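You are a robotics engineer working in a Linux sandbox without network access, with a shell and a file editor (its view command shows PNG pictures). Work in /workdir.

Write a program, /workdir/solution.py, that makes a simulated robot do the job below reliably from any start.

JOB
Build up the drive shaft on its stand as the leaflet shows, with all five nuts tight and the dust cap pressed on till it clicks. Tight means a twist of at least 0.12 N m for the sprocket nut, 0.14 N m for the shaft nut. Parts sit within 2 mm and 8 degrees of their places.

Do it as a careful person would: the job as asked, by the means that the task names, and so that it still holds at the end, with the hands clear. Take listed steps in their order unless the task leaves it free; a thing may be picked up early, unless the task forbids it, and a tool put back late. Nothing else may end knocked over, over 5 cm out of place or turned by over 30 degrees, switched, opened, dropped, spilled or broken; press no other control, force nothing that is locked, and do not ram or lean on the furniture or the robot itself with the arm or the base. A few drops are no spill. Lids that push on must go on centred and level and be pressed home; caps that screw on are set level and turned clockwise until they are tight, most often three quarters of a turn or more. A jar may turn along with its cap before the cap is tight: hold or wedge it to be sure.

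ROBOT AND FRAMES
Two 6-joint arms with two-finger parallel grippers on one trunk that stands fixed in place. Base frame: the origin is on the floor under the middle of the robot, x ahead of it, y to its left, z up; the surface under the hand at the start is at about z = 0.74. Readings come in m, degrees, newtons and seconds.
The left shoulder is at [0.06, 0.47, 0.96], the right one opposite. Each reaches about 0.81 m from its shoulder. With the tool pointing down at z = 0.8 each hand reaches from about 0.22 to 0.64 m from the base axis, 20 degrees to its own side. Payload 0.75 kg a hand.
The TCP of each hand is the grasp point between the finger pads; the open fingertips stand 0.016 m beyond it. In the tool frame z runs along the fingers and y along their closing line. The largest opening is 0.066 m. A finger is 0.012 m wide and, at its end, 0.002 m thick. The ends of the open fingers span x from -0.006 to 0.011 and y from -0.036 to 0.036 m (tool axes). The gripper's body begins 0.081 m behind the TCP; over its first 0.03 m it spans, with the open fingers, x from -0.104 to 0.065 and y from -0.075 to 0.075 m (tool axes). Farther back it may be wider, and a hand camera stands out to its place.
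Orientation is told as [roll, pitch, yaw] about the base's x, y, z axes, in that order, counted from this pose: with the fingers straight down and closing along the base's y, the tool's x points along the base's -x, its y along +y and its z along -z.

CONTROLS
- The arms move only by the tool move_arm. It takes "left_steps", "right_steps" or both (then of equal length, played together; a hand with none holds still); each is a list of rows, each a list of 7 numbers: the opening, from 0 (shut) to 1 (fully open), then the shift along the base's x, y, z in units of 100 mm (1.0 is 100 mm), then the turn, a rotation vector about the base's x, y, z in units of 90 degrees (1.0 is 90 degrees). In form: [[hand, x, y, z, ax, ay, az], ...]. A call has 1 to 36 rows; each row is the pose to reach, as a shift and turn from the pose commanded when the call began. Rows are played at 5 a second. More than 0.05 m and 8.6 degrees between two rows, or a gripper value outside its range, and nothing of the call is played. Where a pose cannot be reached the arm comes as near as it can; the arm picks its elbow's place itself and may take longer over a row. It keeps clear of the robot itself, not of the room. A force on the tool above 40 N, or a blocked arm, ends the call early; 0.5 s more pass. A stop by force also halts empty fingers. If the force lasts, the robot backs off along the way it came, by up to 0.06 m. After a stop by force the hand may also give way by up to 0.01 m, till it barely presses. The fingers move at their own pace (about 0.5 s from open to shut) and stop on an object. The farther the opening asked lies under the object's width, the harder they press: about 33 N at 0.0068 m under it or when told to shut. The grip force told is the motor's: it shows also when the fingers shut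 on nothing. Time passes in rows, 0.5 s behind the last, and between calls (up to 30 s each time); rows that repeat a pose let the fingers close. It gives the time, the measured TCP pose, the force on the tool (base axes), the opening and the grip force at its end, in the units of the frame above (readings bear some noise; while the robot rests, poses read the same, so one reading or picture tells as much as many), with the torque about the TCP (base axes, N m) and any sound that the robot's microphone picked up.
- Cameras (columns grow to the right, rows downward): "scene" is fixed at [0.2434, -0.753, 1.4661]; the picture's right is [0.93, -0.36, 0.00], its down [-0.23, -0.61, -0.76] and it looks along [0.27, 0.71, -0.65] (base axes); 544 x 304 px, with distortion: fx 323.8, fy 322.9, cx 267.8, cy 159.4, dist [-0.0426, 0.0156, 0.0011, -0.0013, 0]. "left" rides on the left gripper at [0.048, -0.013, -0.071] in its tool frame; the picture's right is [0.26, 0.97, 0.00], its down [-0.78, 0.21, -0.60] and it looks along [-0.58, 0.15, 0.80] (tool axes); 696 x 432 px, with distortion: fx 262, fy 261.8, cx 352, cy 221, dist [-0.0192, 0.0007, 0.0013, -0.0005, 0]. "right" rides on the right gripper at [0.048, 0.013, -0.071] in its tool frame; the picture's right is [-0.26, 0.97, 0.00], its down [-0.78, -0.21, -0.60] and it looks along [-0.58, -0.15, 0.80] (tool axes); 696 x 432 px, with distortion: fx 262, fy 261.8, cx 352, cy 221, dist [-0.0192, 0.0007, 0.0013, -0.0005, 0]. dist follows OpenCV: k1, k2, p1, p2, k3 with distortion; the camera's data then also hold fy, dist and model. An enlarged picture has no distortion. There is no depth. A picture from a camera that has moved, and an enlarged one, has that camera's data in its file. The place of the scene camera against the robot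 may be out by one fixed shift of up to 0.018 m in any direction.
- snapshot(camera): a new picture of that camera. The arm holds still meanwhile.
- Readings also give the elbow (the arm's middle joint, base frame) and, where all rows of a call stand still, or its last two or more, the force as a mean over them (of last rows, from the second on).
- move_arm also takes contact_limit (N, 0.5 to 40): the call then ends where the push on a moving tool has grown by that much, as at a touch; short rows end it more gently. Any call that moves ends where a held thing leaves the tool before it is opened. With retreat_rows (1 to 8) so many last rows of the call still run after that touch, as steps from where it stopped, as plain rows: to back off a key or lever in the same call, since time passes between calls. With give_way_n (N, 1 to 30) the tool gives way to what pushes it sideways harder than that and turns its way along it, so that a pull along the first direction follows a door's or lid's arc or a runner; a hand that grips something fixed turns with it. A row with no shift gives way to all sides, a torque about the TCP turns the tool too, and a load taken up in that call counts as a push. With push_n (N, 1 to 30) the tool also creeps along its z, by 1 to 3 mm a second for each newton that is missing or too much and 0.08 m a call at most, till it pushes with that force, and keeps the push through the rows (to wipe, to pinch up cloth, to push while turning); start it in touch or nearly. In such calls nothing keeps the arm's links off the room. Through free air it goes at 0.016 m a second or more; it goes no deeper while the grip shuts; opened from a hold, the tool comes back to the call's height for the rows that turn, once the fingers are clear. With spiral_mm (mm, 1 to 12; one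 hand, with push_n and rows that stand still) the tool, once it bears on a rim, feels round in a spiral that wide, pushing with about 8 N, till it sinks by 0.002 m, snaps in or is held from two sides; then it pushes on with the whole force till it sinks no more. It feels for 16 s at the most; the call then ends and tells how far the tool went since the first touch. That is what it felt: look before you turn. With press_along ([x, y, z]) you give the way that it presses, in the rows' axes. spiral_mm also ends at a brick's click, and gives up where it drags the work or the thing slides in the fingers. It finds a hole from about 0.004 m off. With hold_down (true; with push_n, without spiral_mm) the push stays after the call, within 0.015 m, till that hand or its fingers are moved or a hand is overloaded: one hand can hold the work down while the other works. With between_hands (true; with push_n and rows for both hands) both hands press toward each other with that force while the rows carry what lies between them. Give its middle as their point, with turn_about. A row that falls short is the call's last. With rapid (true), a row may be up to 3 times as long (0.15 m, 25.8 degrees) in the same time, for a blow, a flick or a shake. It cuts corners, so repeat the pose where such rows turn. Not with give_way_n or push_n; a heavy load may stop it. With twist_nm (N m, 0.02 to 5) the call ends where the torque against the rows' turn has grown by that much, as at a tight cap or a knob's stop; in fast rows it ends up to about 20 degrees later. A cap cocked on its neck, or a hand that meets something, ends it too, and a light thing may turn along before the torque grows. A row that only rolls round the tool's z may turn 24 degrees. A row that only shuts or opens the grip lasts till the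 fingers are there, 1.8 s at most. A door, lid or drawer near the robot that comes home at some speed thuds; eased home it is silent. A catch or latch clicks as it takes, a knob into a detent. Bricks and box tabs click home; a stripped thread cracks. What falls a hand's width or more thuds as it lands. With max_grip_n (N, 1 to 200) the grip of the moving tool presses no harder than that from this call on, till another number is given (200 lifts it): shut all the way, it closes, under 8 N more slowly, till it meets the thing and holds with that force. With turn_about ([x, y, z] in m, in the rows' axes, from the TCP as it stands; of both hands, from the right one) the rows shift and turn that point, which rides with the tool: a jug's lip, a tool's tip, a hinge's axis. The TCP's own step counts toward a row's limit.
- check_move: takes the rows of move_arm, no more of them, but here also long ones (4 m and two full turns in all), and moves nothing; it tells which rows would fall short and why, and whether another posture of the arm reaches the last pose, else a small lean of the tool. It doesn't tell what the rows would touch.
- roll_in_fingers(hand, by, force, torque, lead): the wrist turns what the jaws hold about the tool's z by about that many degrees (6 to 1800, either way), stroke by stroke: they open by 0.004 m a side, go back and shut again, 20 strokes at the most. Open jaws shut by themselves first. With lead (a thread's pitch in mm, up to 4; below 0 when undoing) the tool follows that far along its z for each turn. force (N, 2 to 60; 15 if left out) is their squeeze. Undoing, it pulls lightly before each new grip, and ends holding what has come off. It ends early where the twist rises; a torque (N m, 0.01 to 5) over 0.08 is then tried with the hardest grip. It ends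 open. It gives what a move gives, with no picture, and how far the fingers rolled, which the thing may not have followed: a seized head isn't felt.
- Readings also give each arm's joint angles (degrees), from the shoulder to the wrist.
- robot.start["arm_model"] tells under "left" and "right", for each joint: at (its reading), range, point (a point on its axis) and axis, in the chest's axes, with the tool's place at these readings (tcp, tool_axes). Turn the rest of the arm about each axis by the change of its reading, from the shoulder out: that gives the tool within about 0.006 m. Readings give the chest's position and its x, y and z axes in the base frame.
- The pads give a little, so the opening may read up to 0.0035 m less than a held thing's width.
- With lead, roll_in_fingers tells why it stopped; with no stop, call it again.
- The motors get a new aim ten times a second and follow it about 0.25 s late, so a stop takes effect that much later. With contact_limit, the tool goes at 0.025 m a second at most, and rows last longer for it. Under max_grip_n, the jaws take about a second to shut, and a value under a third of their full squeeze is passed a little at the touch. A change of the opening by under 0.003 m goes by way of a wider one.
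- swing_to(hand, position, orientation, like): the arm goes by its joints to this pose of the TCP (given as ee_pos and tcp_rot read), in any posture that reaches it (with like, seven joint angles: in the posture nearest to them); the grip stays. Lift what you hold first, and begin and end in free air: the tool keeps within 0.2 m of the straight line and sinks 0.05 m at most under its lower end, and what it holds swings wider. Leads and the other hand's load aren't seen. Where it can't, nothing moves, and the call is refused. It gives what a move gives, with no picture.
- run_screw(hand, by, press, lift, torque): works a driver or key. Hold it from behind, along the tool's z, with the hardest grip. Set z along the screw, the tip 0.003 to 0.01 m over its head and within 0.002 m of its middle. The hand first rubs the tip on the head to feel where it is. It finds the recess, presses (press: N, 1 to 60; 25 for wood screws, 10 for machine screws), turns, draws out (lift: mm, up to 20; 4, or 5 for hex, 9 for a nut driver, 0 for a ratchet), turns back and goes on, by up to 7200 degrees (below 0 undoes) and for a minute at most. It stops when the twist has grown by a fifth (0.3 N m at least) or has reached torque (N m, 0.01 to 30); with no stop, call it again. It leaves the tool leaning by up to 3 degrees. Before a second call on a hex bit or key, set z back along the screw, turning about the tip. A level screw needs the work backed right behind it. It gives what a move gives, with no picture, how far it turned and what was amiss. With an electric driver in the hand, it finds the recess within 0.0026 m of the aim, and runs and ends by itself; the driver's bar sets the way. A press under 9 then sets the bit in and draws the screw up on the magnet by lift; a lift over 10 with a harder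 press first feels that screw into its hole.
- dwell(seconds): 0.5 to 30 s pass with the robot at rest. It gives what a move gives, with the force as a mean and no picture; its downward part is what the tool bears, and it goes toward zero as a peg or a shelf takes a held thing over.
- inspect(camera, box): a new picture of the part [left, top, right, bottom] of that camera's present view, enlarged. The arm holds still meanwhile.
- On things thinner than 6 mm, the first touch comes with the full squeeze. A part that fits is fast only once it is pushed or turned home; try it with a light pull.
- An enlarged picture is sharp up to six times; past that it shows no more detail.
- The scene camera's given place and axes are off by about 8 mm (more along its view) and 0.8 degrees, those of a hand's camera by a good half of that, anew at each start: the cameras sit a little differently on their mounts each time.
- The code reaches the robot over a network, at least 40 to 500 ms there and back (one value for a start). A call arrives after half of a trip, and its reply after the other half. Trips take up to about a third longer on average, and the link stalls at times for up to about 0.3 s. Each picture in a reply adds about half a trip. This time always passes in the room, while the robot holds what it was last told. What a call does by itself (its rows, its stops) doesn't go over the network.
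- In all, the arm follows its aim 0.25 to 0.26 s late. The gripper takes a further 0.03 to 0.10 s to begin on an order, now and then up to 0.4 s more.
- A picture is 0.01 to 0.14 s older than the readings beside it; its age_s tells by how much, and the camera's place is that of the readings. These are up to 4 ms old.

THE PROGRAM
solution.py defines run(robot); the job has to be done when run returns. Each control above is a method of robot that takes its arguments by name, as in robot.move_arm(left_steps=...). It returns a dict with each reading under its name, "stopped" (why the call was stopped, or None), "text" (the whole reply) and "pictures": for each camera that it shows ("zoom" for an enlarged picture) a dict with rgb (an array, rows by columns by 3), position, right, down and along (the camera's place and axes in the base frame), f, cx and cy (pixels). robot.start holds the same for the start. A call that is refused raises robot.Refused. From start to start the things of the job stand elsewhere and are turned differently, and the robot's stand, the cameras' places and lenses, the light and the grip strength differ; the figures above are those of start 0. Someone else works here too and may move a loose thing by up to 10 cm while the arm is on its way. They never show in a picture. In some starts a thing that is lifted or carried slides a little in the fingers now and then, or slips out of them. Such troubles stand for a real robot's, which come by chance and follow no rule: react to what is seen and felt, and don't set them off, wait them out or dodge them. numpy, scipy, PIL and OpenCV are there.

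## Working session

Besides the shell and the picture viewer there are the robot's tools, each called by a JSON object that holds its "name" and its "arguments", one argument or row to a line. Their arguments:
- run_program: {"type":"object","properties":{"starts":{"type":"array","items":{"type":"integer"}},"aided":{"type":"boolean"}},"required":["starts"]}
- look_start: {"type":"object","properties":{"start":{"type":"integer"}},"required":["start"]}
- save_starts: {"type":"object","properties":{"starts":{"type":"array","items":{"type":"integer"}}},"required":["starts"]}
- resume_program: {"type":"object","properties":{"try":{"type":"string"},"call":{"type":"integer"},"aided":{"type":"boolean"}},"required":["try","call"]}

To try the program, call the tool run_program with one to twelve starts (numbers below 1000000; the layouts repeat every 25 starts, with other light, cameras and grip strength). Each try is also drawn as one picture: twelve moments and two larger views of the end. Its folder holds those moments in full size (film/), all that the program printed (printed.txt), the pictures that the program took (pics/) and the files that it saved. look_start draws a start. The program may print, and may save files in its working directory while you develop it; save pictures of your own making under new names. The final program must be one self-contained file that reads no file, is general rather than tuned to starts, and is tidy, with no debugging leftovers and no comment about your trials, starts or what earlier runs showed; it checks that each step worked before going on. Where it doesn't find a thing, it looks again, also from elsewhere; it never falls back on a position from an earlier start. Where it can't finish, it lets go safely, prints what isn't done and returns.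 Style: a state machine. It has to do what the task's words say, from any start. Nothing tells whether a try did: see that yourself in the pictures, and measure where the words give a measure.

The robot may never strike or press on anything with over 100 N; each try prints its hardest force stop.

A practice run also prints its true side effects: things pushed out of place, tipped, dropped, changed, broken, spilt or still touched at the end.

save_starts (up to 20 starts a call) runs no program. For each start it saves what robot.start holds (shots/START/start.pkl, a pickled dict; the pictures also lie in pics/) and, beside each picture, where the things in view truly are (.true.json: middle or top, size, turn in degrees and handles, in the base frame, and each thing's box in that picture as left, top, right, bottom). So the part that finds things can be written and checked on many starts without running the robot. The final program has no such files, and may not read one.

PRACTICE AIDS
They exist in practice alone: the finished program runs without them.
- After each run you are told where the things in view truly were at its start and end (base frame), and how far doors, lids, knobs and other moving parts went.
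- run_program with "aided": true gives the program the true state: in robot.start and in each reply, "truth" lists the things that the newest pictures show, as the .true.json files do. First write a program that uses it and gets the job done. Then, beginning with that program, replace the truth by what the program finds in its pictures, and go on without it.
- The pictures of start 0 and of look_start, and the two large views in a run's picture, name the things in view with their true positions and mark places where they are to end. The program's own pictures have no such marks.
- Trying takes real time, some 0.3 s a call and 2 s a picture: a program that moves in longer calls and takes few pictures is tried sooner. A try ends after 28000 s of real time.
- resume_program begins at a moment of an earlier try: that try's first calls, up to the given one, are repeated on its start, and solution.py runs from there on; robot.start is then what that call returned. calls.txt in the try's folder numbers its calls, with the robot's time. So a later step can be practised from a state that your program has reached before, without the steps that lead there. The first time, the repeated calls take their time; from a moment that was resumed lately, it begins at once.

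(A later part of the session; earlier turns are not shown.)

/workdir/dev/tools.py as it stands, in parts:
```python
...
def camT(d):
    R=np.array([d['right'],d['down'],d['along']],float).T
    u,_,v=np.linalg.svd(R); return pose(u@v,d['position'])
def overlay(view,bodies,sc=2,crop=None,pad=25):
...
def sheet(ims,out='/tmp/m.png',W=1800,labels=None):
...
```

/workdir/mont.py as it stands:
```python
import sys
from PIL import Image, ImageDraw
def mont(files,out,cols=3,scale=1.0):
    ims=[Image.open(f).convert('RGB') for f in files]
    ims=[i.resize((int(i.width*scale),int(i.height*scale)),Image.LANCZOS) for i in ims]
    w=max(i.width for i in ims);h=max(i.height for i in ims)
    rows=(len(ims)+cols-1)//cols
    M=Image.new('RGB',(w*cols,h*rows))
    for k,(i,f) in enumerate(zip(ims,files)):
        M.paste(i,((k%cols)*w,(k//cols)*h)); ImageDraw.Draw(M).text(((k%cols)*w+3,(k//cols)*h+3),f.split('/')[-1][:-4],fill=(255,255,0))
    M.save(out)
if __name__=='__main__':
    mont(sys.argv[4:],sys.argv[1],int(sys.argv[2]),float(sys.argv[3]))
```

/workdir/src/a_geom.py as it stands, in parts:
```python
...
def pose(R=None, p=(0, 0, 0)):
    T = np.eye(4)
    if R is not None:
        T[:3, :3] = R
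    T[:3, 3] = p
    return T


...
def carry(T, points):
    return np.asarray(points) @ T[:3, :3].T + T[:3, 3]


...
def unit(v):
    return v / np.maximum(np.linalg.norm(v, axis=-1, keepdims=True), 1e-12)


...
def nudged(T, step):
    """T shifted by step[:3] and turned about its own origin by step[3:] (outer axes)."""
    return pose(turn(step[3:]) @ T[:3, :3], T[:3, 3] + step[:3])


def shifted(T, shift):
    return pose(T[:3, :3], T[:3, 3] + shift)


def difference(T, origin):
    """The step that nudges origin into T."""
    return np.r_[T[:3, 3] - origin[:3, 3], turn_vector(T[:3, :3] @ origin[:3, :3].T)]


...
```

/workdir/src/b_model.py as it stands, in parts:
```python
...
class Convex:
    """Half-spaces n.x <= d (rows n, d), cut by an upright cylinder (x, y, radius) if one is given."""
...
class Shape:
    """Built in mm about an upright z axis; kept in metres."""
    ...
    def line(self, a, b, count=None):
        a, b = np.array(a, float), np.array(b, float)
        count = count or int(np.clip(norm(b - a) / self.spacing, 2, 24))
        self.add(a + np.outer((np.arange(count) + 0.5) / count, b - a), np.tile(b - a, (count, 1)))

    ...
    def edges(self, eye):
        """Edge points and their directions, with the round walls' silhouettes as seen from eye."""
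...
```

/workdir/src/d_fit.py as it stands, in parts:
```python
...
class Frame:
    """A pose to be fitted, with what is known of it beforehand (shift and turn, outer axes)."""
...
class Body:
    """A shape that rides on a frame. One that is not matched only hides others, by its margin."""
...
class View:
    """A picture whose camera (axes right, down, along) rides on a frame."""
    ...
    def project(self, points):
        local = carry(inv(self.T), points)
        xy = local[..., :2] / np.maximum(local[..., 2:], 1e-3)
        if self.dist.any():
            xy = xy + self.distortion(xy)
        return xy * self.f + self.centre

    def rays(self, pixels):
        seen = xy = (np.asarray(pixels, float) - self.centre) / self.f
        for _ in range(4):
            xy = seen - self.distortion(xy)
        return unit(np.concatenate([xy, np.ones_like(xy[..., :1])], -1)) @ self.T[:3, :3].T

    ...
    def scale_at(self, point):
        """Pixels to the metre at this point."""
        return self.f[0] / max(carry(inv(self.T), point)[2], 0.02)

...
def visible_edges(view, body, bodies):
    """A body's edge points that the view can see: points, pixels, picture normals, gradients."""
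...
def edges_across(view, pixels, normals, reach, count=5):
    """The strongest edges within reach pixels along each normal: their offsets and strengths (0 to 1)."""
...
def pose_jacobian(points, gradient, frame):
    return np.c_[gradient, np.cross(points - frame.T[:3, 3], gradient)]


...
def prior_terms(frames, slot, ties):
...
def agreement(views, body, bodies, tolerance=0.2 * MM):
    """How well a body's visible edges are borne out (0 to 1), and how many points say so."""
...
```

View /tmp/m.png

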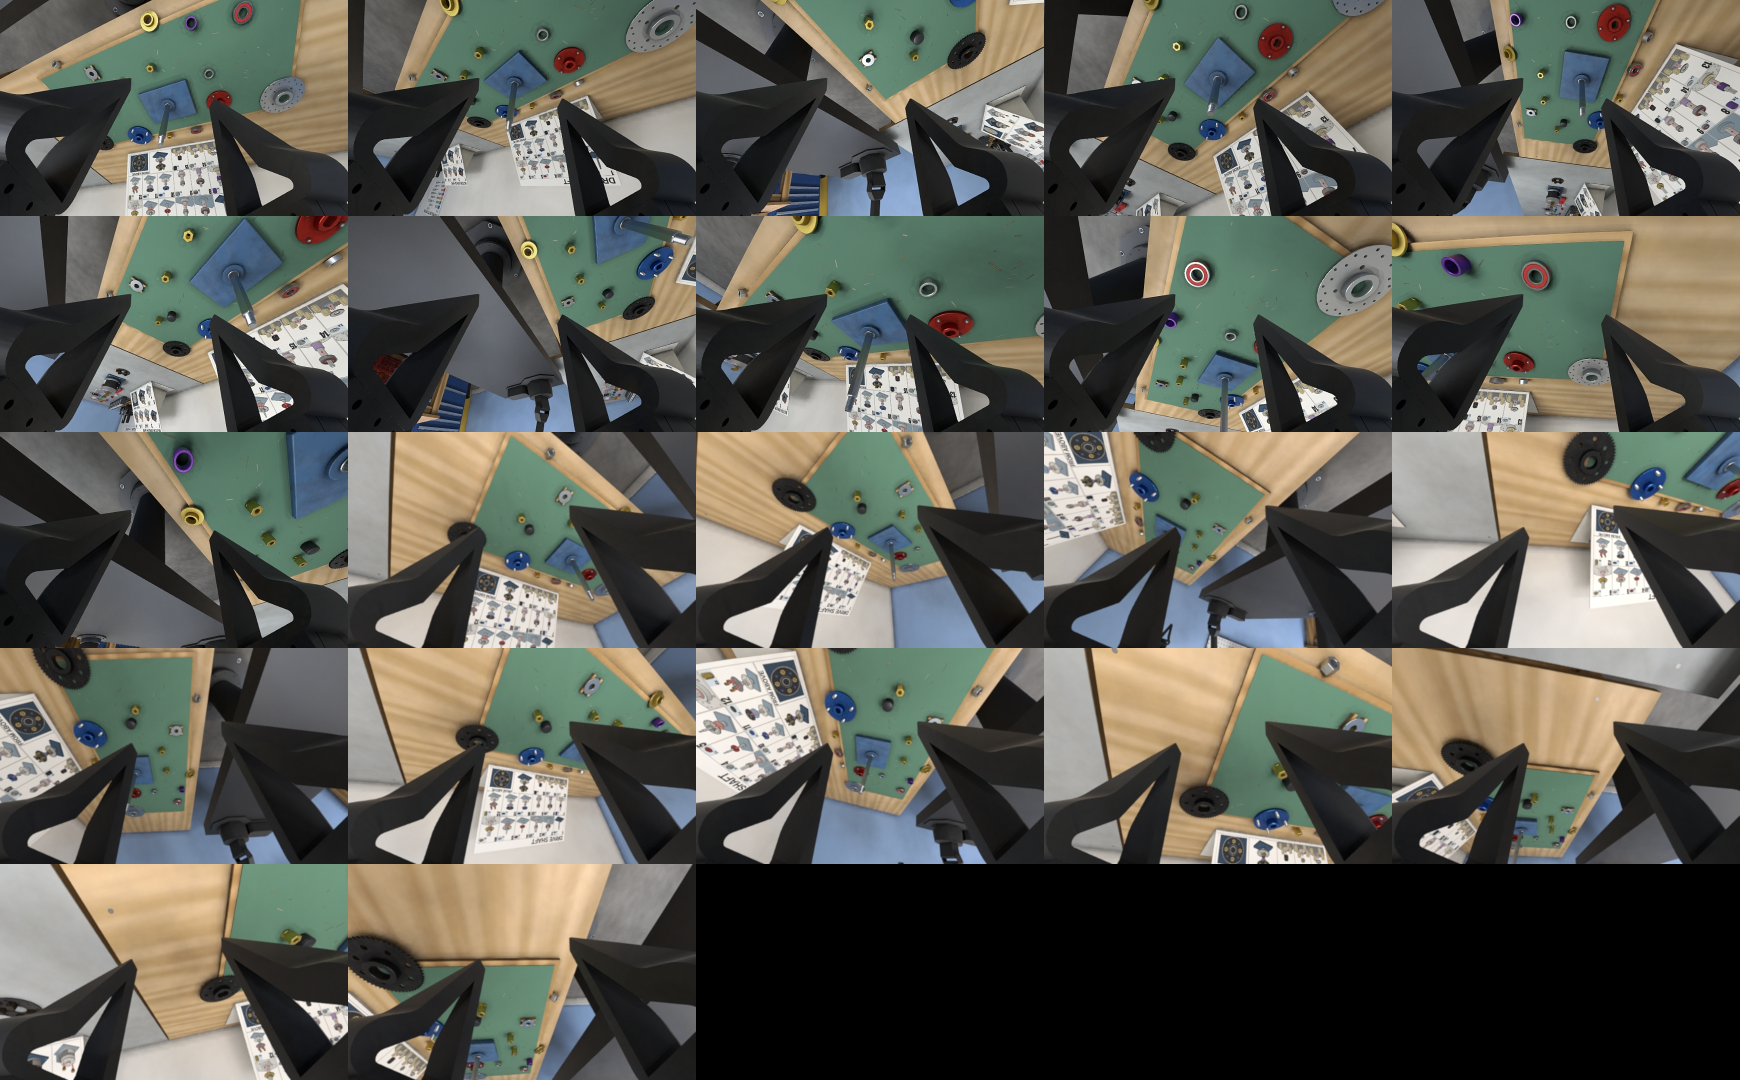

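```bash
cd /workdir; cat > /tmp/a2.py <<'E'
exec(open('/workdir/dev/tools.py').read())
L=pickle.load(open('/workdir/runs/008_start1/log.pkl','rb'))
F=[l for l in L if l[0]=='fingers']
ims=[]
for l in F[:4]:
    print(l[2][l[1]+'_finger_gap'],{k:v for k,v in l[3].items() if k!='rgb'},l[3]['rgb'].shape)
    im=(255*(l[3]['rgb']/255.)**0.55).astype(np.uint8); im=cv2.resize(im,None,fx=1.25,fy=1.25,interpolation=cv2.INTER_CUBIC); ims.append(im)
sheet(ims,W=1750)
E
python3 /tmp/a2.py; ls runs/007_start1/pics | grep png | tr '\n' ' '
```

```text
0.0659 {'position': array([0.314, 0.269, 0.974]), 'right': array([ 0.424,  0.906, -0.001]), 'down': array([ 0.729, -0.341,  0.594]), 'along': array([ 0.537, -0.252, -0.805]), 'f': 750.8, 'cx': 347.5, 'cy': 350.8, 'age_s': 0.014} (434, 696, 3)
0.0402 {'position': array([0.314, 0.269, 0.974]), 'right': array([ 0.424,  0.905, -0.001]), 'down': array([ 0.729, -0.341,  0.594]), 'along': array([ 0.537, -0.253, -0.805]), 'f': 750.8, 'cx': 347.5, 'cy': 350.8, 'age_s': 0.043} (434, 696, 3)
0.0201 {'position': array([0.314, 0.269, 0.974]), 'right': array([ 0.425,  0.905, -0.001]), 'down': array([ 0.729, -0.341,  0.594]), 'along': array([ 0.537, -0.253, -0.804]), 'f': 750.8, 'cx': 347.5, 'cy': 350.8, 'age_s': 0.028} (434, 696, 3)
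0.0061 {'position': array([0.313, 0.269, 0.974]), 'right': array([ 0.426,  0.905, -0.002]), 'down': array([ 0.728, -0.342,  0.594]), 'along': array([ 0.537, -0.254, -0.804]), 'f': 750.8, 'cx': 347.5, 'cy': 350.8, 'age_s': 0.023} (434, 696, 3)
000_left.png 000_right.png 000_scene.png 006_left.png 007_zoom.png 009_left.png 010_zoom.png 015_left.png 016_zoom.png 019_left.png 020_zoom.png 024_left.png 025_zoom.png 028_left.png 029_zoom.png 034_left.png 035_zoom.png 037_left.png 038_zoom.png 043_left.png 044_zoom.png 047_left.png 048_zoom.png 053_left.png 054_zoom.png 056_left.png 057_zoom.png 062_left.png 063_zoom.png 065_left.png 066_zoom.png 073_right.png 074_zoom.png 076_right.png 077_zoom.png 082_right.png 083_zoom.png 085_right.png 086_zoom.png 091_right.png 092_zoom.png 095_right.png 096_zoom.png 101_right.png 102_zoom.png 104_right.png 105_zoom.png 110_right.png 111_zoom.png 113_right.png 114_zoom.png 119_right.png 120_zoom.png 122_right.png 123_zoom.png 
```

View /tmp/m.png

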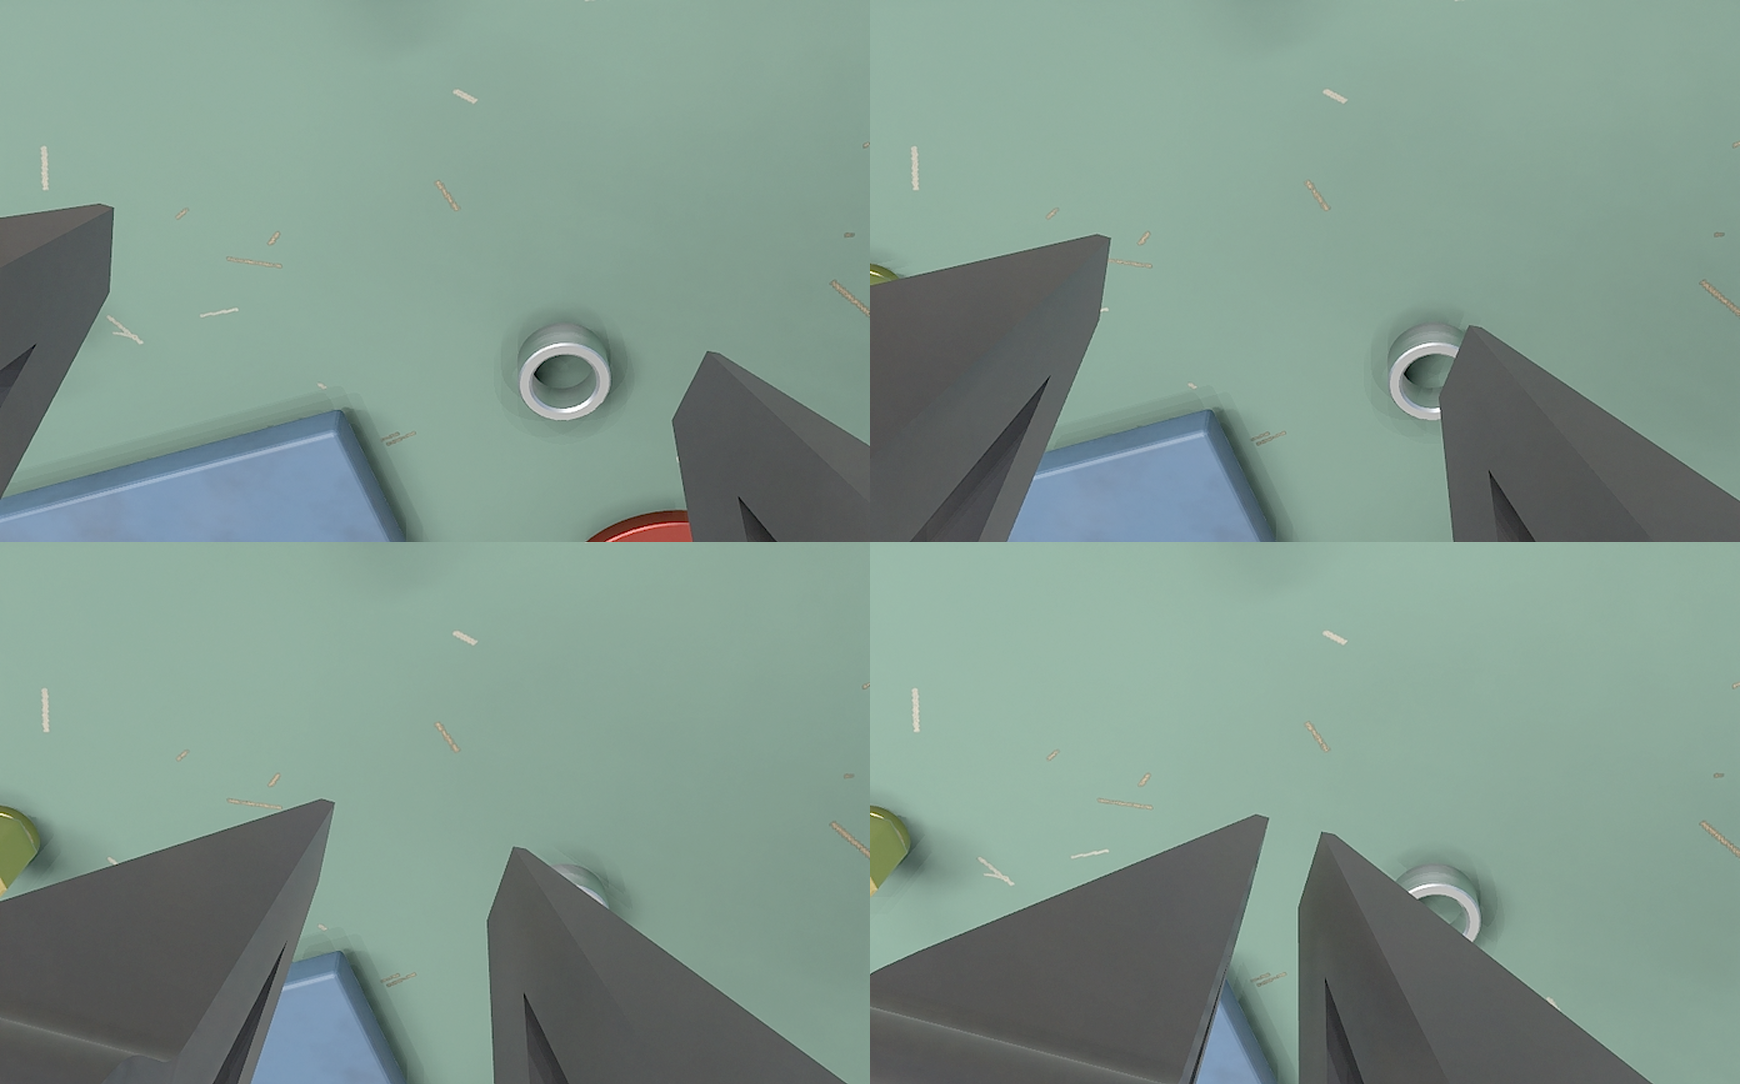

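```bash
cd /workdir; cat > /tmp/a3.py <<'E'
exec(open('/workdir/dev/tools.py').read())
def toolT(r,h): return pose(Rotation.from_euler('xyz',r[h+'_tcp_rot'],degrees=True).as_matrix()@np.diag([-1.,1,-1]),r[h+'_ee_pos'])
LL={s:pickle.load(open(f'/workdir/runs/008_start{s}/log.pkl','rb')) for s in (1,3,6)}
np.set_printoptions(precision=4)
mount={}
for s,L in LL.items():
    for h in ('left','right'):
        M=[inv(toolT(l[2],h))@camT(l[3]) for l in L if l[1]==h and l[0]=='pose']
        D=np.array([difference(m,M[0]) for m in M]); m=nudged(M[0],D.mean(0)); mount[s,h]=m
        print(s,h,m[:3,3]*1e3,m[:3,:3].T.ravel(),D.std(0)*[1e3,1e3,1e3,57,57,57], [l[3]['f'] for l in L if l[1]==h][0], L[0][3]['position'].tolist())
pickle.dump(mount,open('/tmp/mount.pkl','wb'))
L=LL[1]; F=[l for l in L if l[0]=='fingers']
v=[View(l[3],Frame(mount[1,'left'])) for l in F[:4]]
def hit(v,px,y):
    r=v.rays((np.array(px,float)+.5)/1.25-.5); e=v.T[:3,3]; return (e+r*(y-e[1])/r[1])*1e3
for px in ((114,207),(110,292),(0,497),(36,344),(0,266)): print('L',hit(v[0],px,-.033))
for px in ((708,351),(672,420),(692,541),(738,496),(836,541)): print('R',hit(v[0],px,.033))
E
python3 /tmp/a3.py; python3 mont.py /tmp/m.png 3 0.85 runs/007_start1/pics/{007,016,025,035,044,054}_zoom.png
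```

```text
1 left [ 48.1432 -13.0035 -70.4075] [ 0.2576  0.9662 -0.0008 -0.7757  0.2063 -0.5965 -0.5762  0.1543  0.8026] [0.43   0.3103 0.2557 0.0761 0.0683 0.1156] 262.0 [0.3133, 0.2238, 1.1019]
1 right [ 47.486   12.985  -70.2581] [-0.2546  0.967  -0.0006 -0.7756 -0.2046 -0.5971 -0.5775 -0.1515  0.8022] [0.4306 0.5855 0.42   0.0785 0.0696 0.1071] 262.0 [0.3133, 0.2238, 1.1019]
3 left [ 47.8397 -12.9556 -70.209 ] [ 0.2563  0.9666 -0.0006 -0.7757  0.2053 -0.5967 -0.5767  0.1534  0.8024] [0.2868 0.3572 0.2662 0.0712 0.0999 0.1579] 262.0 [0.317, 0.2202, 1.0981]
3 right [ 47.6137  13.2396 -70.2987] [-0.2551  0.9669 -0.0008 -0.7756 -0.2051 -0.597  -0.5774 -0.1517  0.8023] [0.6377 0.5311 0.5214 0.0737 0.0713 0.0945] 262.0 [0.317, 0.2202, 1.0981]
6 left [ 48.1583 -12.7971 -70.563 ] [ 0.2549  0.967   0.0002 -0.7757  0.2046 -0.597  -0.5773  0.152   0.8023] [0.4146 0.2984 0.3379 0.0607 0.0924 0.0925] 262.0 [0.3159, 0.222, 1.1044]
6 right [ 47.6617  12.5014 -70.3686] [-0.2564  0.9666  0.0008 -0.776  -0.2054 -0.5964 -0.5763 -0.1535  0.8027] [0.4471 0.4785 0.5176 0.0588 0.0967 0.1447] 262.0 [0.3159, 0.222, 1.1044]
L [  6.4223 -33.      13.4452]
L [ -3.1734 -33.      14.1106]
L [ -4.9305 -33.     -15.7499]
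L [  4.2609 -33.      -8.048 ]
L [ 14.7459 -33.     -15.2644]
R [ 0.8083 33.     24.3368]
R [-9.6152 33.     24.4855]
R [-13.2867  33.       6.3456]
R [-3.7048 33.      3.0874]
R [  5.2259  33.     -12.9451]
```

View /tmp/m.png

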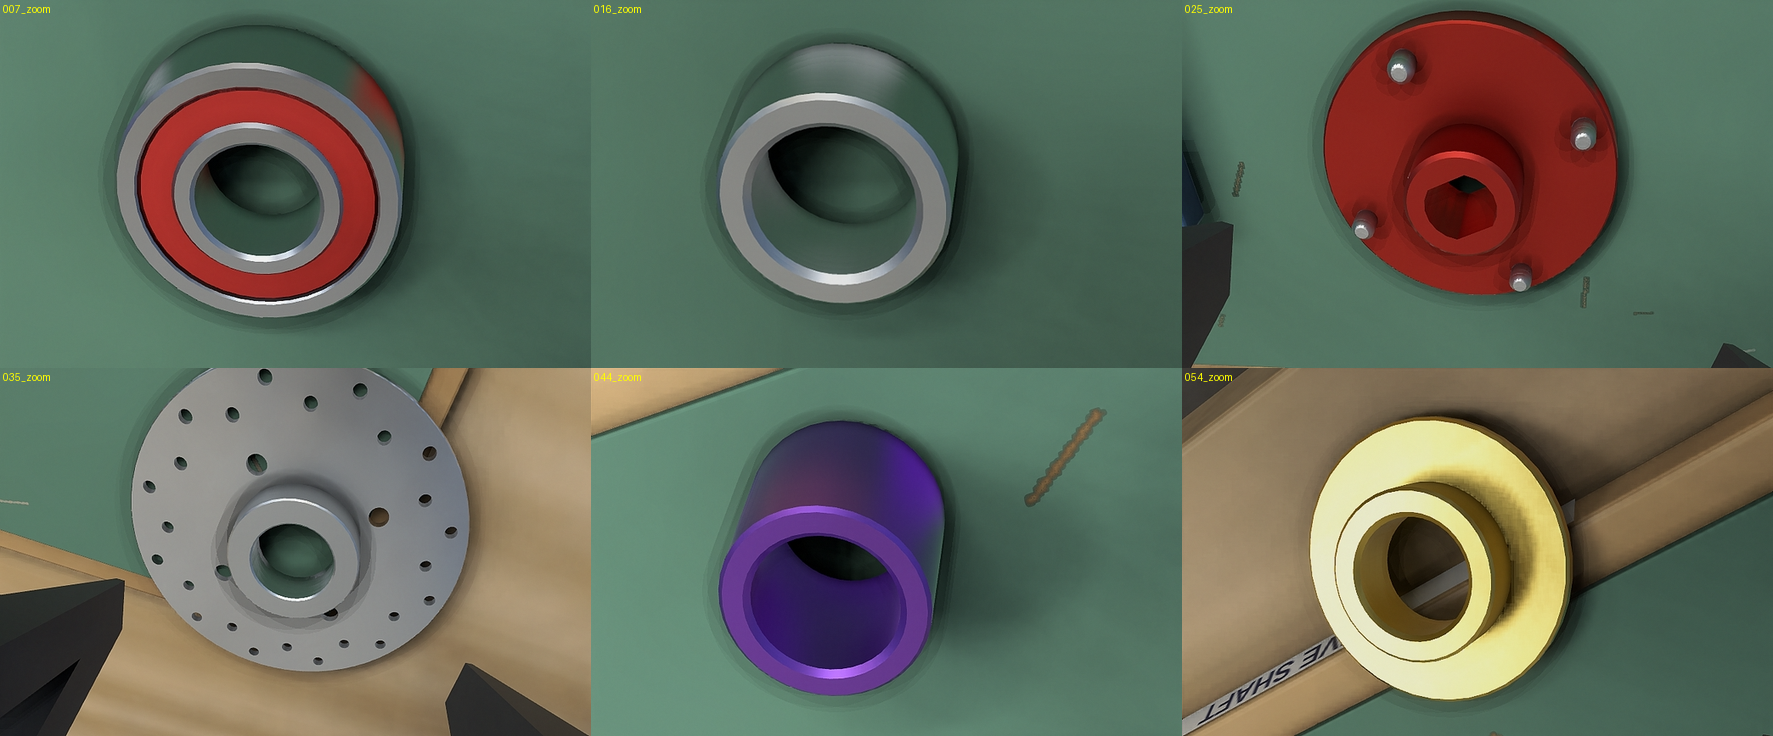

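```bash
cd /workdir; cat > /tmp/a4.py <<'E'
exec(open('/workdir/dev/tools.py').read())
from scipy.optimize import least_squares
LL={s:pickle.load(open(f'/workdir/runs/008_start{s}/log.pkl','rb')) for s in (1,3,6)}
mount=pickle.load(open('/tmp/mount.pkl','rb'))
F=[l for l in LL[1] if l[0]=='fingers'][:4]
gaps=[l[2]['left_finger_gap'] for l in F]
off=[(0,0),(870,0),(0,542),(870,542)]
# point obs: (view, side, name, px)
obs=[(0,-1,'A',(114,207)),(0,-1,'B',(110,292)),(0,-1,'H',(36,344)),(0,-1,'O',(101,204)),(0,1,'A',(708,351)),(0,1,'B',(672,420)),(0,1,'H',(738,496)),(0,1,'O',(718,353)),
(1,-1,'A',(1111,238)),(1,-1,'B',(1099,319)),(1,-1,'H',(1050,375)),(1,-1,'O',(1097,234)),(1,1,'A',(1470,325)),(1,1,'B',(1440,398)),(1,1,'H',(1490,470)),(1,1,'O',(1481,328)),
(2,-1,'A',(335,802)),(2,-1,'H',(287,940)),(2,-1,'O',(323,798)),(2,1,'A',(514,847)),(2,1,'B',(487,921)),(2,1,'H',(525,992)),(2,1,'O',(526,849)),
(3,-1,'A',(1269,818)),(3,-1,'O',(1256,814)),(3,1,'A',(1322,832)),(3,1,'B',(1298,908)),(3,1,'H',(1326,978)),(3,1,'O',(1335,834))]
lines=[(0,-1,'b',(0,497)),(0,-1,'a',(0,266)),(0,-1,'o',(0,218)),(0,1,'b',(692,541)),(0,1,'a',(836,541)),(0,1,'o',(869,445)),
(1,-1,'b',(1009,541)),(1,-1,'o',(870,285)),(1,1,'b',(1454,541)),(1,1,'a',(1650,541)),(1,1,'o',(1739,497)),
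(2,-1,'b',(253,1083)),(2,-1,'o',(0,901)),(2,-1,'a',(160,1083)),(2,1,'b',(495,1083)),(2,1,'a',(660,1083)),(2,1,'o',(856,1083)),(3,-1,'o',(870,974)),(3,1,'o',(1654,1083)),(3,1,'b',(1298,1083)),(3,1,'a',(1448,1083))]
def pts(p,side,gap):
    w,e,xh,zh,t,sa,sb,so,xo,dzb=p[6:]
    y=gap*500+e
    P={'A':[w,y,16],'B':[-w,y,16+dzb],'H':[xh,y,zh],'O':[w,y+t,16],'a':[w+40*sa,y,-24],'b':[-w-40*sb,y,-24],'o':[w+40*xo,y+t+40*so,-24]}
    return {k:np.array(v)*[1,side,1]*MM for k,v in P.items()}
def res(p):
    T=nudged(mount[1,'left'],p[:6]*[MM,MM,MM,DEG,DEG,DEG]); vs=[View(l[3],Frame(T)) for l in F]; r=[]
    for i,s,n,px in obs: r+=list(vs[i].project(pts(p,s,gaps[i])[n])-((np.array(px)-off[i]+.5)/1.25-.5))
    for i,s,n,px in lines:
        P=pts(p,s,gaps[i]); a,b=vs[i].project(P[n.upper()]),vs[i].project(P[n]); d=unit(b-a); q=(np.array(px)-off[i]+.5)/1.25-.5-a; r.append(d[0]*q[1]-d[1]*q[0])
    return np.r_[r,p[:3]/5,p[3:6]/.5]
o=least_squares(res,np.r_[np.zeros(6),5,0,0,-5,1.5,.3,.06,.3,.3,0])
print(o.x,np.sqrt(np.mean(o.fun**2))); print(o.fun.round(1))
E
python3 /tmp/a4.py; python3 mont.py /tmp/m.png 3 0.85 runs/006_start1/pics/{019,025}_zoom.png runs/006_start1/pics/0{18,24,30,31,32,33,34,35,36,37,38,39}*.png 2>/dev/null; ls runs/006_start1/pics runs/005_start1/pics | grep png | tr '\n' ' '
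```

```text
[  7.177   5.394 -13.154   2.21    0.011   0.579   5.498   2.159   2.632  -8.541   0.636   0.293   0.099   0.237   0.315   0.656] 7.327675416769057
[  6.    2.    6.5  -0.5   2.9  -3.1  11.9   3.2  -4.3   2.1  -4.4   1.4  -0.2   3.5  -8.4   1.5  -5.2  -0.4  -3.7  -1.9  -2.4  -2.7   1.6   1.7   2.1   3.1   1.4   1.
  -0.8   2.5  -2.7   1.7 -11.4  -0.9  -4.6  -1.9  -6.1   1.2   6.8   3.2   7.2   1.8  -1.1   1.    1.3   2.6 -15.5  -2.   -9.3   0.2  11.    3.9  11.5   2.   -0.3  -0.3
   4.8   3.3  -0.1  -4.2  -0.9  -2.   44.1  -0.4  -3.9  -7.4  -0.9   3.3   1.   -4.   -6.1  19.1  -1.5  -3.7  -3.5   2.   -5.   -0.8 -24.    1.4   1.1  -2.6   4.4   0.
   1.2]
000_left.png 000_right.png 000_scene.png 003_left.png 004_zoom.png 009_left.png 010_zoom.png 015_left.png 016_zoom.png 021_left.png 022_zoom.png 028_left.png 029_zoom.png 034_left.png 035_zoom.png 041_right.png 042_zoom.png 047_right.png 048_zoom.png 053_right.png 054_zoom.png 059_right.png 060_zoom.png 065_right.png 066_zoom.png 000_left.png 000_right.png 000_scene.png 004_left.png 005_zoom.png 007_right.png 008_zoom.png 011_left.png 012_zoom.png 013_right.png 014_zoom.png 018_left.png 019_zoom.png 020_right.png 021_zoom.png 024_left.png 025_zoom.png 026_right.png 027_zoom.png 029_zoom.png 035_right.png 036_zoom.png 040_right.png 041_zoom.png 043_right.png 044_zoom.png 045_left.png 046_zoom.png 
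```

```bash
cd /workdir; cat >> /tmp/a4.py <<'E'
print('free triangulation, nominal mount')
vs=[View(l[3],Frame(mount[1,'left'])) for l in F]
for s in (-1,1):
  for n in 'ABHO':
    O=[(i,px) for i,ss,nn,px in obs if ss==s and nn==n]
    f=lambda P: np.concatenate([vs[i].project((P+[0,s*gaps[i]*500,0])*MM)-((np.array(px)-off[i]+.5)/1.25-.5) for i,px in O])
    o=least_squares(f,[0,0,10.]); print(s,n,o.x,o.fun.round(1))
E
python3 /tmp/a4.py | tail -9; python3 mont.py /tmp/m.png 3 0.85 runs/006_start1/pics/{021,027,036,041,044,046}_zoom.png
```

```text
free triangulation, nominal mount
-1 A [ 2.88  -1.691 20.498] [ 0.3  0.3 -0.7 -0.4  0.   0.2  0.3 -0.2]
-1 B [-6.991 -1.536 20.386] [-0.  0.  0. -0.]
-1 H [-3.351 -3.502  2.765] [ 0.1  0.  -0.3 -0.1  0.2  0. ]
-1 O [ 2.787 -3.094 20.827] [ 0.2 -0.3  0.1 -0.2 -0.7  0.5  0.4  0. ]
1 A [ 2.806 -1.944 20.299] [-0.3  0.1  0.4  0.3 -0.1 -0.3 -0.1 -0.1]
1 B [-7.081 -2.    20.165] [ 0.   0.6 -0.2 -0.3  0.1 -0.   0.1 -0.3]
1 H [-3.67   0.009  3.05 ] [-0.1 -0.1  0.2  0.5 -0.3  0.1  0.2 -0.5]
1 O [ 2.538 -0.418 20.955] [-0.3 -0.   0.5 -0.3 -0.   0.  -0.2  0.3]
```

View /tmp/m.png

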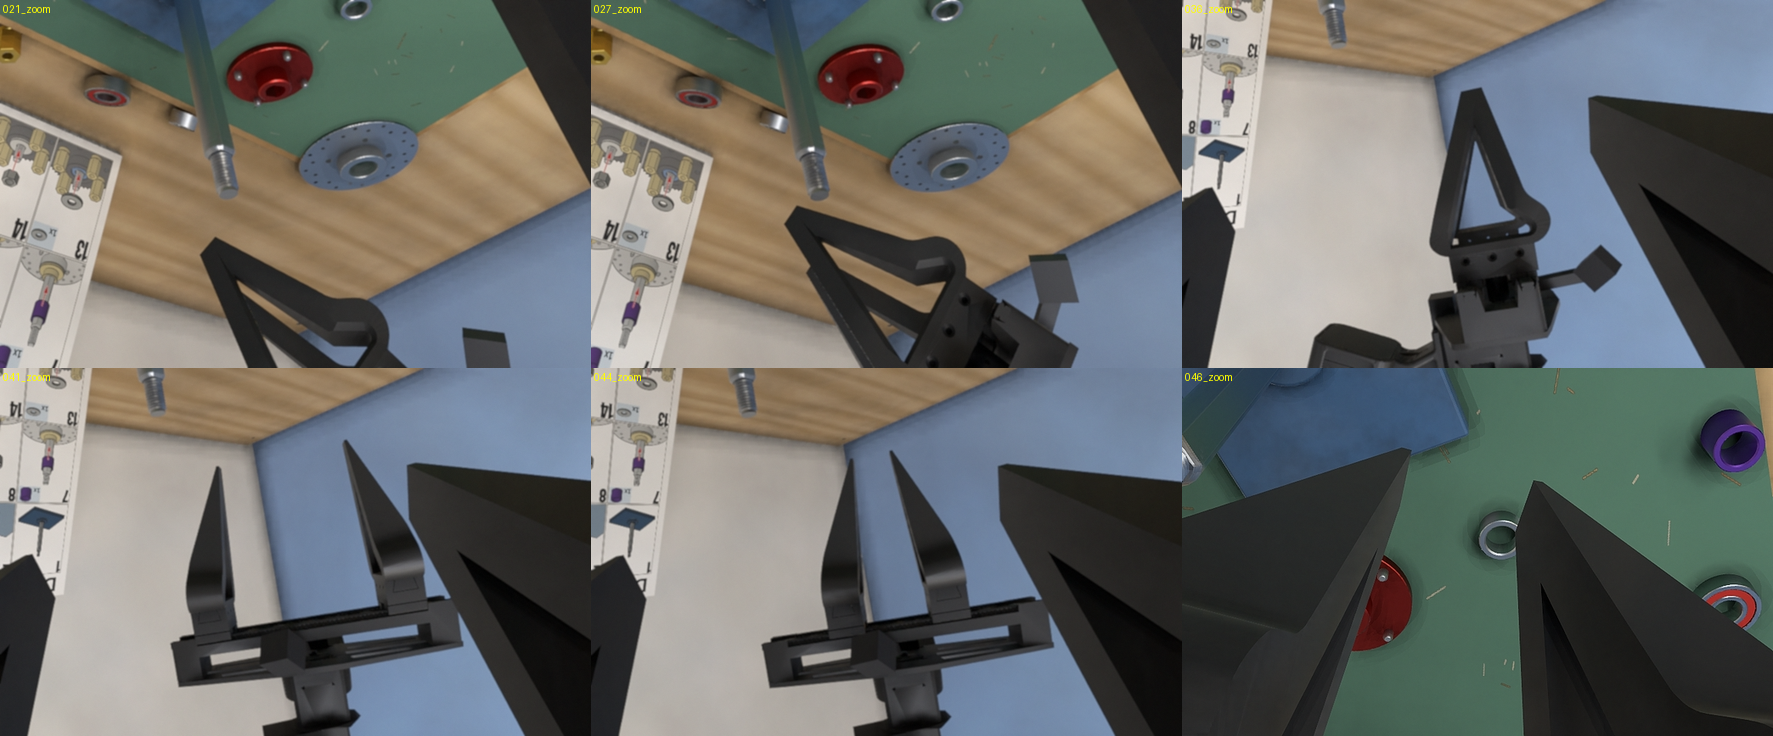

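```bash
cd /workdir; sed -i "s/w,e,xh,zh,t,sa,sb,so,xo,dzb=p\[6:\]/w,e,xh,zh,t,sa,sb,so,xo,dzb,si=p[6:]/; s/'H':\[xh,y,zh\]/'H':[xh,y+si*(16-zh),zh]/; s/'a':\[w+40\*sa,y,-24\],'b':\[-w-40\*sb,y,-24\]/'a':[w+40*sa,y+40*si,-24],'b':[-w-40*sb,y+40*si,-24]/; s/,.3,.3,0\])/,.3,.3,0,.1])/" /tmp/a4.py; python3 /tmp/a4.py | head -6
```

```text
[-0.147  0.021 -4.868 -0.694  1.073 -0.769  4.675 -0.304 -2.906  0.015  1.528  0.089  0.568  0.454  0.183 -0.851  0.154] 3.547784582522539
[  1.3  -0.7  -2.8  -1.1   0.2  -0.8  -0.6  -1.3  -2.2   0.6   0.7   1.4  -3.1   0.   -0.3   1.5   1.2  -0.4  -0.9  -0.2  -1.4  -0.7   0.6  -0.1  -0.5   0.5   0.5   0.1
  -0.3   0.8   0.9   0.6   2.2   0.8  -2.1  -0.5   0.4   1.2  -0.6  -0.5   0.6  -0.1   1.    0.4   0.4   0.5   2.5   0.7   1.7   1.2  -0.4  -0.7   0.4  -0.7   2.5  -0.2
   0.1   0.4   1.    9.7  -1.8  -3.7  25.3  -1.5  -4.9  -0.8  -2.1 -11.7  -1.2  -6.6   0.8   0.5  -1.   -1.9  -1.7   0.2   3.    1.6  -1.1  -0.    0.   -1.   -1.4   2.1
  -1.5]
free triangulation, nominal mount
```

```bash
cd /workdir; sed -i "s/,.3,.3,0,.1\])/,.3,.3,0,.1],loss='cauchy')/" /tmp/a4.py; python3 /tmp/a4.py | head -5
```

```text
[ 2.125  2.063 -4.709  0.189  0.068 -0.016  4.992 -0.122 -1.445 -1.503  1.399  0.179  0.385  0.418  0.217 -0.056  0.111] 4.277990180297734
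[ 1.   0.5 -0.5  0.3  0.1 -0.1  0.3  0.2 -0.5 -0.3 -0.2  0.4 -0.1  0.2  0.6  0.3 -0.3 -0.1 -0.8  0.4 -1.2 -0.2  0.2  0.5  0.3 -0.2 -0.2 -0.5  0.   0.5  1.  -0.3  0.2
  0.6 -1.1  0.  -0.6  1.3 -0.  -0.9  0.3 -0.4 -0.4 -0.1  0.1 -0.1  0.4  0.2  0.6  0.9  0.1 -0.8  0.5 -0.7  0.  -0.8 -0.3 -0.  -0.1  3.1 -0.4 -0.3 38.2  0.6 -4.4 -0.8
 -0.1  0.2 -0.3 -4.4  0.2  0.3 -0.5  4.7 -2.8 -0.1  0.1  0.9 -0.1  0.4  0.4 -0.9  0.4  0.1 -0. ]
free triangulation, nominal mount
```

```bash
cd /workdir; cat > dev/gcal.py <<'E'
exec(open('/workdir/dev/tools.py').read())
from scipy.spatial import cKDTree
def gcal(make,P,items,frames,reaches,fixed=(),sig=1.0):
    """items: (view, fn(shapes)->bodies); frames: list of free Frames; make(**P)->shapes"""
    P=dict(P); P0=dict(P); keys=[k for k in P if k not in fixed]; slot={id(f):slice(6*k,6*k+6) for k,f in enumerate(frames)}; n=6*len(frames); N=n+len(keys)
    for reach in reaches:
        S=make(**P); Sk=[make(**{**P,k:P[k]+1e-4}) for k in keys]; rows=[]
        for v,fn in items:
            B=fn(S); Bk=[fn(s) for s in Sk]
            for bi,b in enumerate(B):
                if not b.matched: continue
                pts,px,nr,gr=visible_edges(v,b,B)
                if not len(pts): continue
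                eye=carry(inv(b.T),v.T[:3,3]); E0=carry(b.T,b.shape.edges(eye)[0]); idx=cKDTree(E0).query(pts)[1]
                J=np.zeros((len(pts),N))
                for f,sg in ((b.frame,1),(v.frame,-1)):
                    if id(f) in slot: J[:,slot[id(f)]]+=sg*pose_jacobian(pts,gr,f)
                for j,bk in enumerate(Bk):
                    if bk[bi].shape is b.shape and np.allclose(bk[bi].T,b.T,atol=1e-12): continue
                    E1=carry(bk[bi].T,bk[bi].shape.edges(eye)[0])
                    if len(E1)==len(E0): J[:,n+j]=((E1-E0)[idx]*gr).sum(1)/1e-4
                span=float(np.clip(reach*v.scale_at(pts.mean(0)),2.5,70))
                rows.append((J,*edges_across(v,px,nr,span),np.tile([span,.6],(len(pts),1))))
        J,pl,st,w=(np.vstack(c) for c in zip(*rows))
        pr,pu=prior_terms(frames,slot,()); prior=np.zeros((N,N)); prior[:n,:n]=pr; prior[n:,n:]=np.eye(len(keys))/sig**2
        pull=np.r_[pu,[(P0[k]-P[k])/sig**2 for k in keys]]; step=np.zeros(N)
        for share in np.geomspace(.45,.16,7):
            width=np.maximum(w[:,:1]*share,w[:,1:])
            m=st*np.exp(-.5*((pl-(J@step)[:,None])/width)**2); m/=(m.sum(1,keepdims=True)+.12)*(2*width)**2
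            H=prior+J.T@(J*m.sum(1,keepdims=True)); step=np.linalg.solve(H,pull+J.T@(m*pl).sum(1))
        for f in frames: f.T=nudged(f.T,step[slot[id(f)]])
        for j,k in enumerate(keys): P[k]+=step[n+j]
    sd=np.sqrt(np.diag(np.linalg.inv(H)))[n:]
    print({k:(round(float(P[k]),2),round(float(s),2)) for k,s in zip(keys,sd)})
    return P
def toolT(r,h): return pose(Rotation.from_euler('xyz',r[h+'_tcp_rot'],degrees=True).as_matrix()@np.diag([-1.,1,-1]),r[h+'_ee_pos'])
U=np.array([1e3,1e3,1e3,57.3,57.3,57.3])
E
cat > /tmp/a5.py <<'E'
exec(open('/workdir/dev/gcal.py').read())
from scipy.spatial import ConvexHull
LL={s:pickle.load(open(f'/workdir/runs/008_start{s}/log.pkl','rb')) for s in (1,3,6)}
mount=pickle.load(open('/tmp/mount.pkl','rb'))
def make(w,e,t,ax,ay,bx,ox,oy,hx,hz,h1,h2):
    out={}
    for side in (-1,1):
        s=Shape(1.0); m=np.array([1,side,1.])
        A,B,O,Q=[w,e,16],[-w,e,16],[w,e+t,16],[-w,e+t,16]; a,b,o,q=[ax,ay,-24],[bx,ay,-24],[ox,oy,-24],[bx,oy,-24]
        yin=lambda z:e+(ay-e)*(16-z)/40
        H=[hx,yin(hz),hz]
        for p,r,c in ((A,B,8),(A,O,2),(A,a,16),(B,b,24),(O,o,24),(H,[h1,ay,-24],10),(H,[h2,ay,-24],10)): s.line(np.array(p)*m,np.array(r)*m,c)
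        V=np.array([A,B,O,Q,a,b,o,q],float)*m; V[4:]=V[:4]+(V[4:]-V[:4])*1.6
        eq=ConvexHull(V*MM).equations; s.solids.append((Convex(np.c_[eq[:,:3],-eq[:,3]-0.2*MM]),None)); out[side]=s
    return out
P=dict(w=5,e=-.12,t=1.4,ax=12.2,ay=4.3,bx=-20.4,ox=13.7,oy=18,hx=-1.45,hz=-1.5,h1=3,h2=-10)
W=Frame(np.eye(4)); S=make(**P)
def fb(gap): return lambda S:[Body(S[s],W,pose(None,[0,s*gap/2,0])) for s in (-1,1)]
items=[];frames=[]
for s,L in LL.items():
    for h in ('left','right'):
        Z=[l for l in L if l[0]=='fingers' and l[1]==h]; best=None
        for d in itertools.product((-3,3),repeat=3):
            f=Frame(mount[s,h],.004,.5*DEG); f.T=shifted(f.T,np.array(d)*MM); v=View(Z[1][3],f); B=fb(Z[1][2][h+'_finger_gap'])(S)
            fit([v],B,(.005,.003,.002,.001)); a=np.mean([agreement([v],b,B)[0] for b in B])
            if best is None or a>best[0]: best=(a,f)
        f=best[1]; frames.append(f); print(s,h,best[0],difference(f.T,f.prior)*U)
        items+=[(View(l[3],f),fb(l[2][h+'_finger_gap'])) for l in Z]
        items+=[(View(l[3],f),fb(l[2][h+'_finger_gap'])) for l in L if l[0]=='pose' and l[1]==h][:2]
P=gcal(make,P,items,frames,(.002,.002,.001,.001,.0006,.0006,.0004,.0004),sig=2)
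for f in frames: print(difference(f.T,f.prior)*U)
S=make(**P); sheet([overlay(v,fn(S),.85) for v,fn in (items[0],items[2],items[4],items[7],items[11],items[14])])
E
python3 /tmp/a5.py
```

```text
1 left 0.6804916565435205 [ 2.484  1.253 -5.132 -0.117 -0.061 -0.324]
1 right 0.6792182810422205 [-3.173 -1.1    0.863  0.177 -0.108 -0.095]
3 left 0.6973764923453614 [  1.352  -0.021 -10.434  -0.019  -0.3    -0.573]
3 right 0.6851979998488182 [-8.185  2.004 -2.556  0.035 -0.25   0.25 ]
6 left 0.6552206765668535 [-6.238  1.255 -3.431 -0.499 -0.365 -0.243]
6 right 0.6770835814072376 [-10.346  -2.737   3.526  -0.454  -0.062   0.31 ]
{'w': (4.99, 0.02), 'e': (-0.12, 0.01), 't': (1.66, 0.04), 'ax': (12.47, 0.14), 'ay': (3.93, 0.02), 'bx': (-19.57, 0.16), 'ox': (12.67, 0.13), 'oy': (19.21, 0.09), 'hx': (-1.31, 0.06), 'hz': (-1.7, 0.09), 'h1': (2.91, 0.13), 'h2': (-9.59, 0.16)}
[ 1.612  2.168 -5.117  0.18   0.428  0.03 ]
[-3.649 -1.886  0.287 -0.152  0.306 -0.436]
[  0.593   0.511 -11.104   0.191   0.249  -0.395]
[-8.715  1.656 -3.266 -0.198  0.18   0.216]
[-7.162  1.639 -3.115 -0.38   0.069 -0.185]
[-10.703  -3.317   3.272  -0.772   0.202   0.14 ]
```

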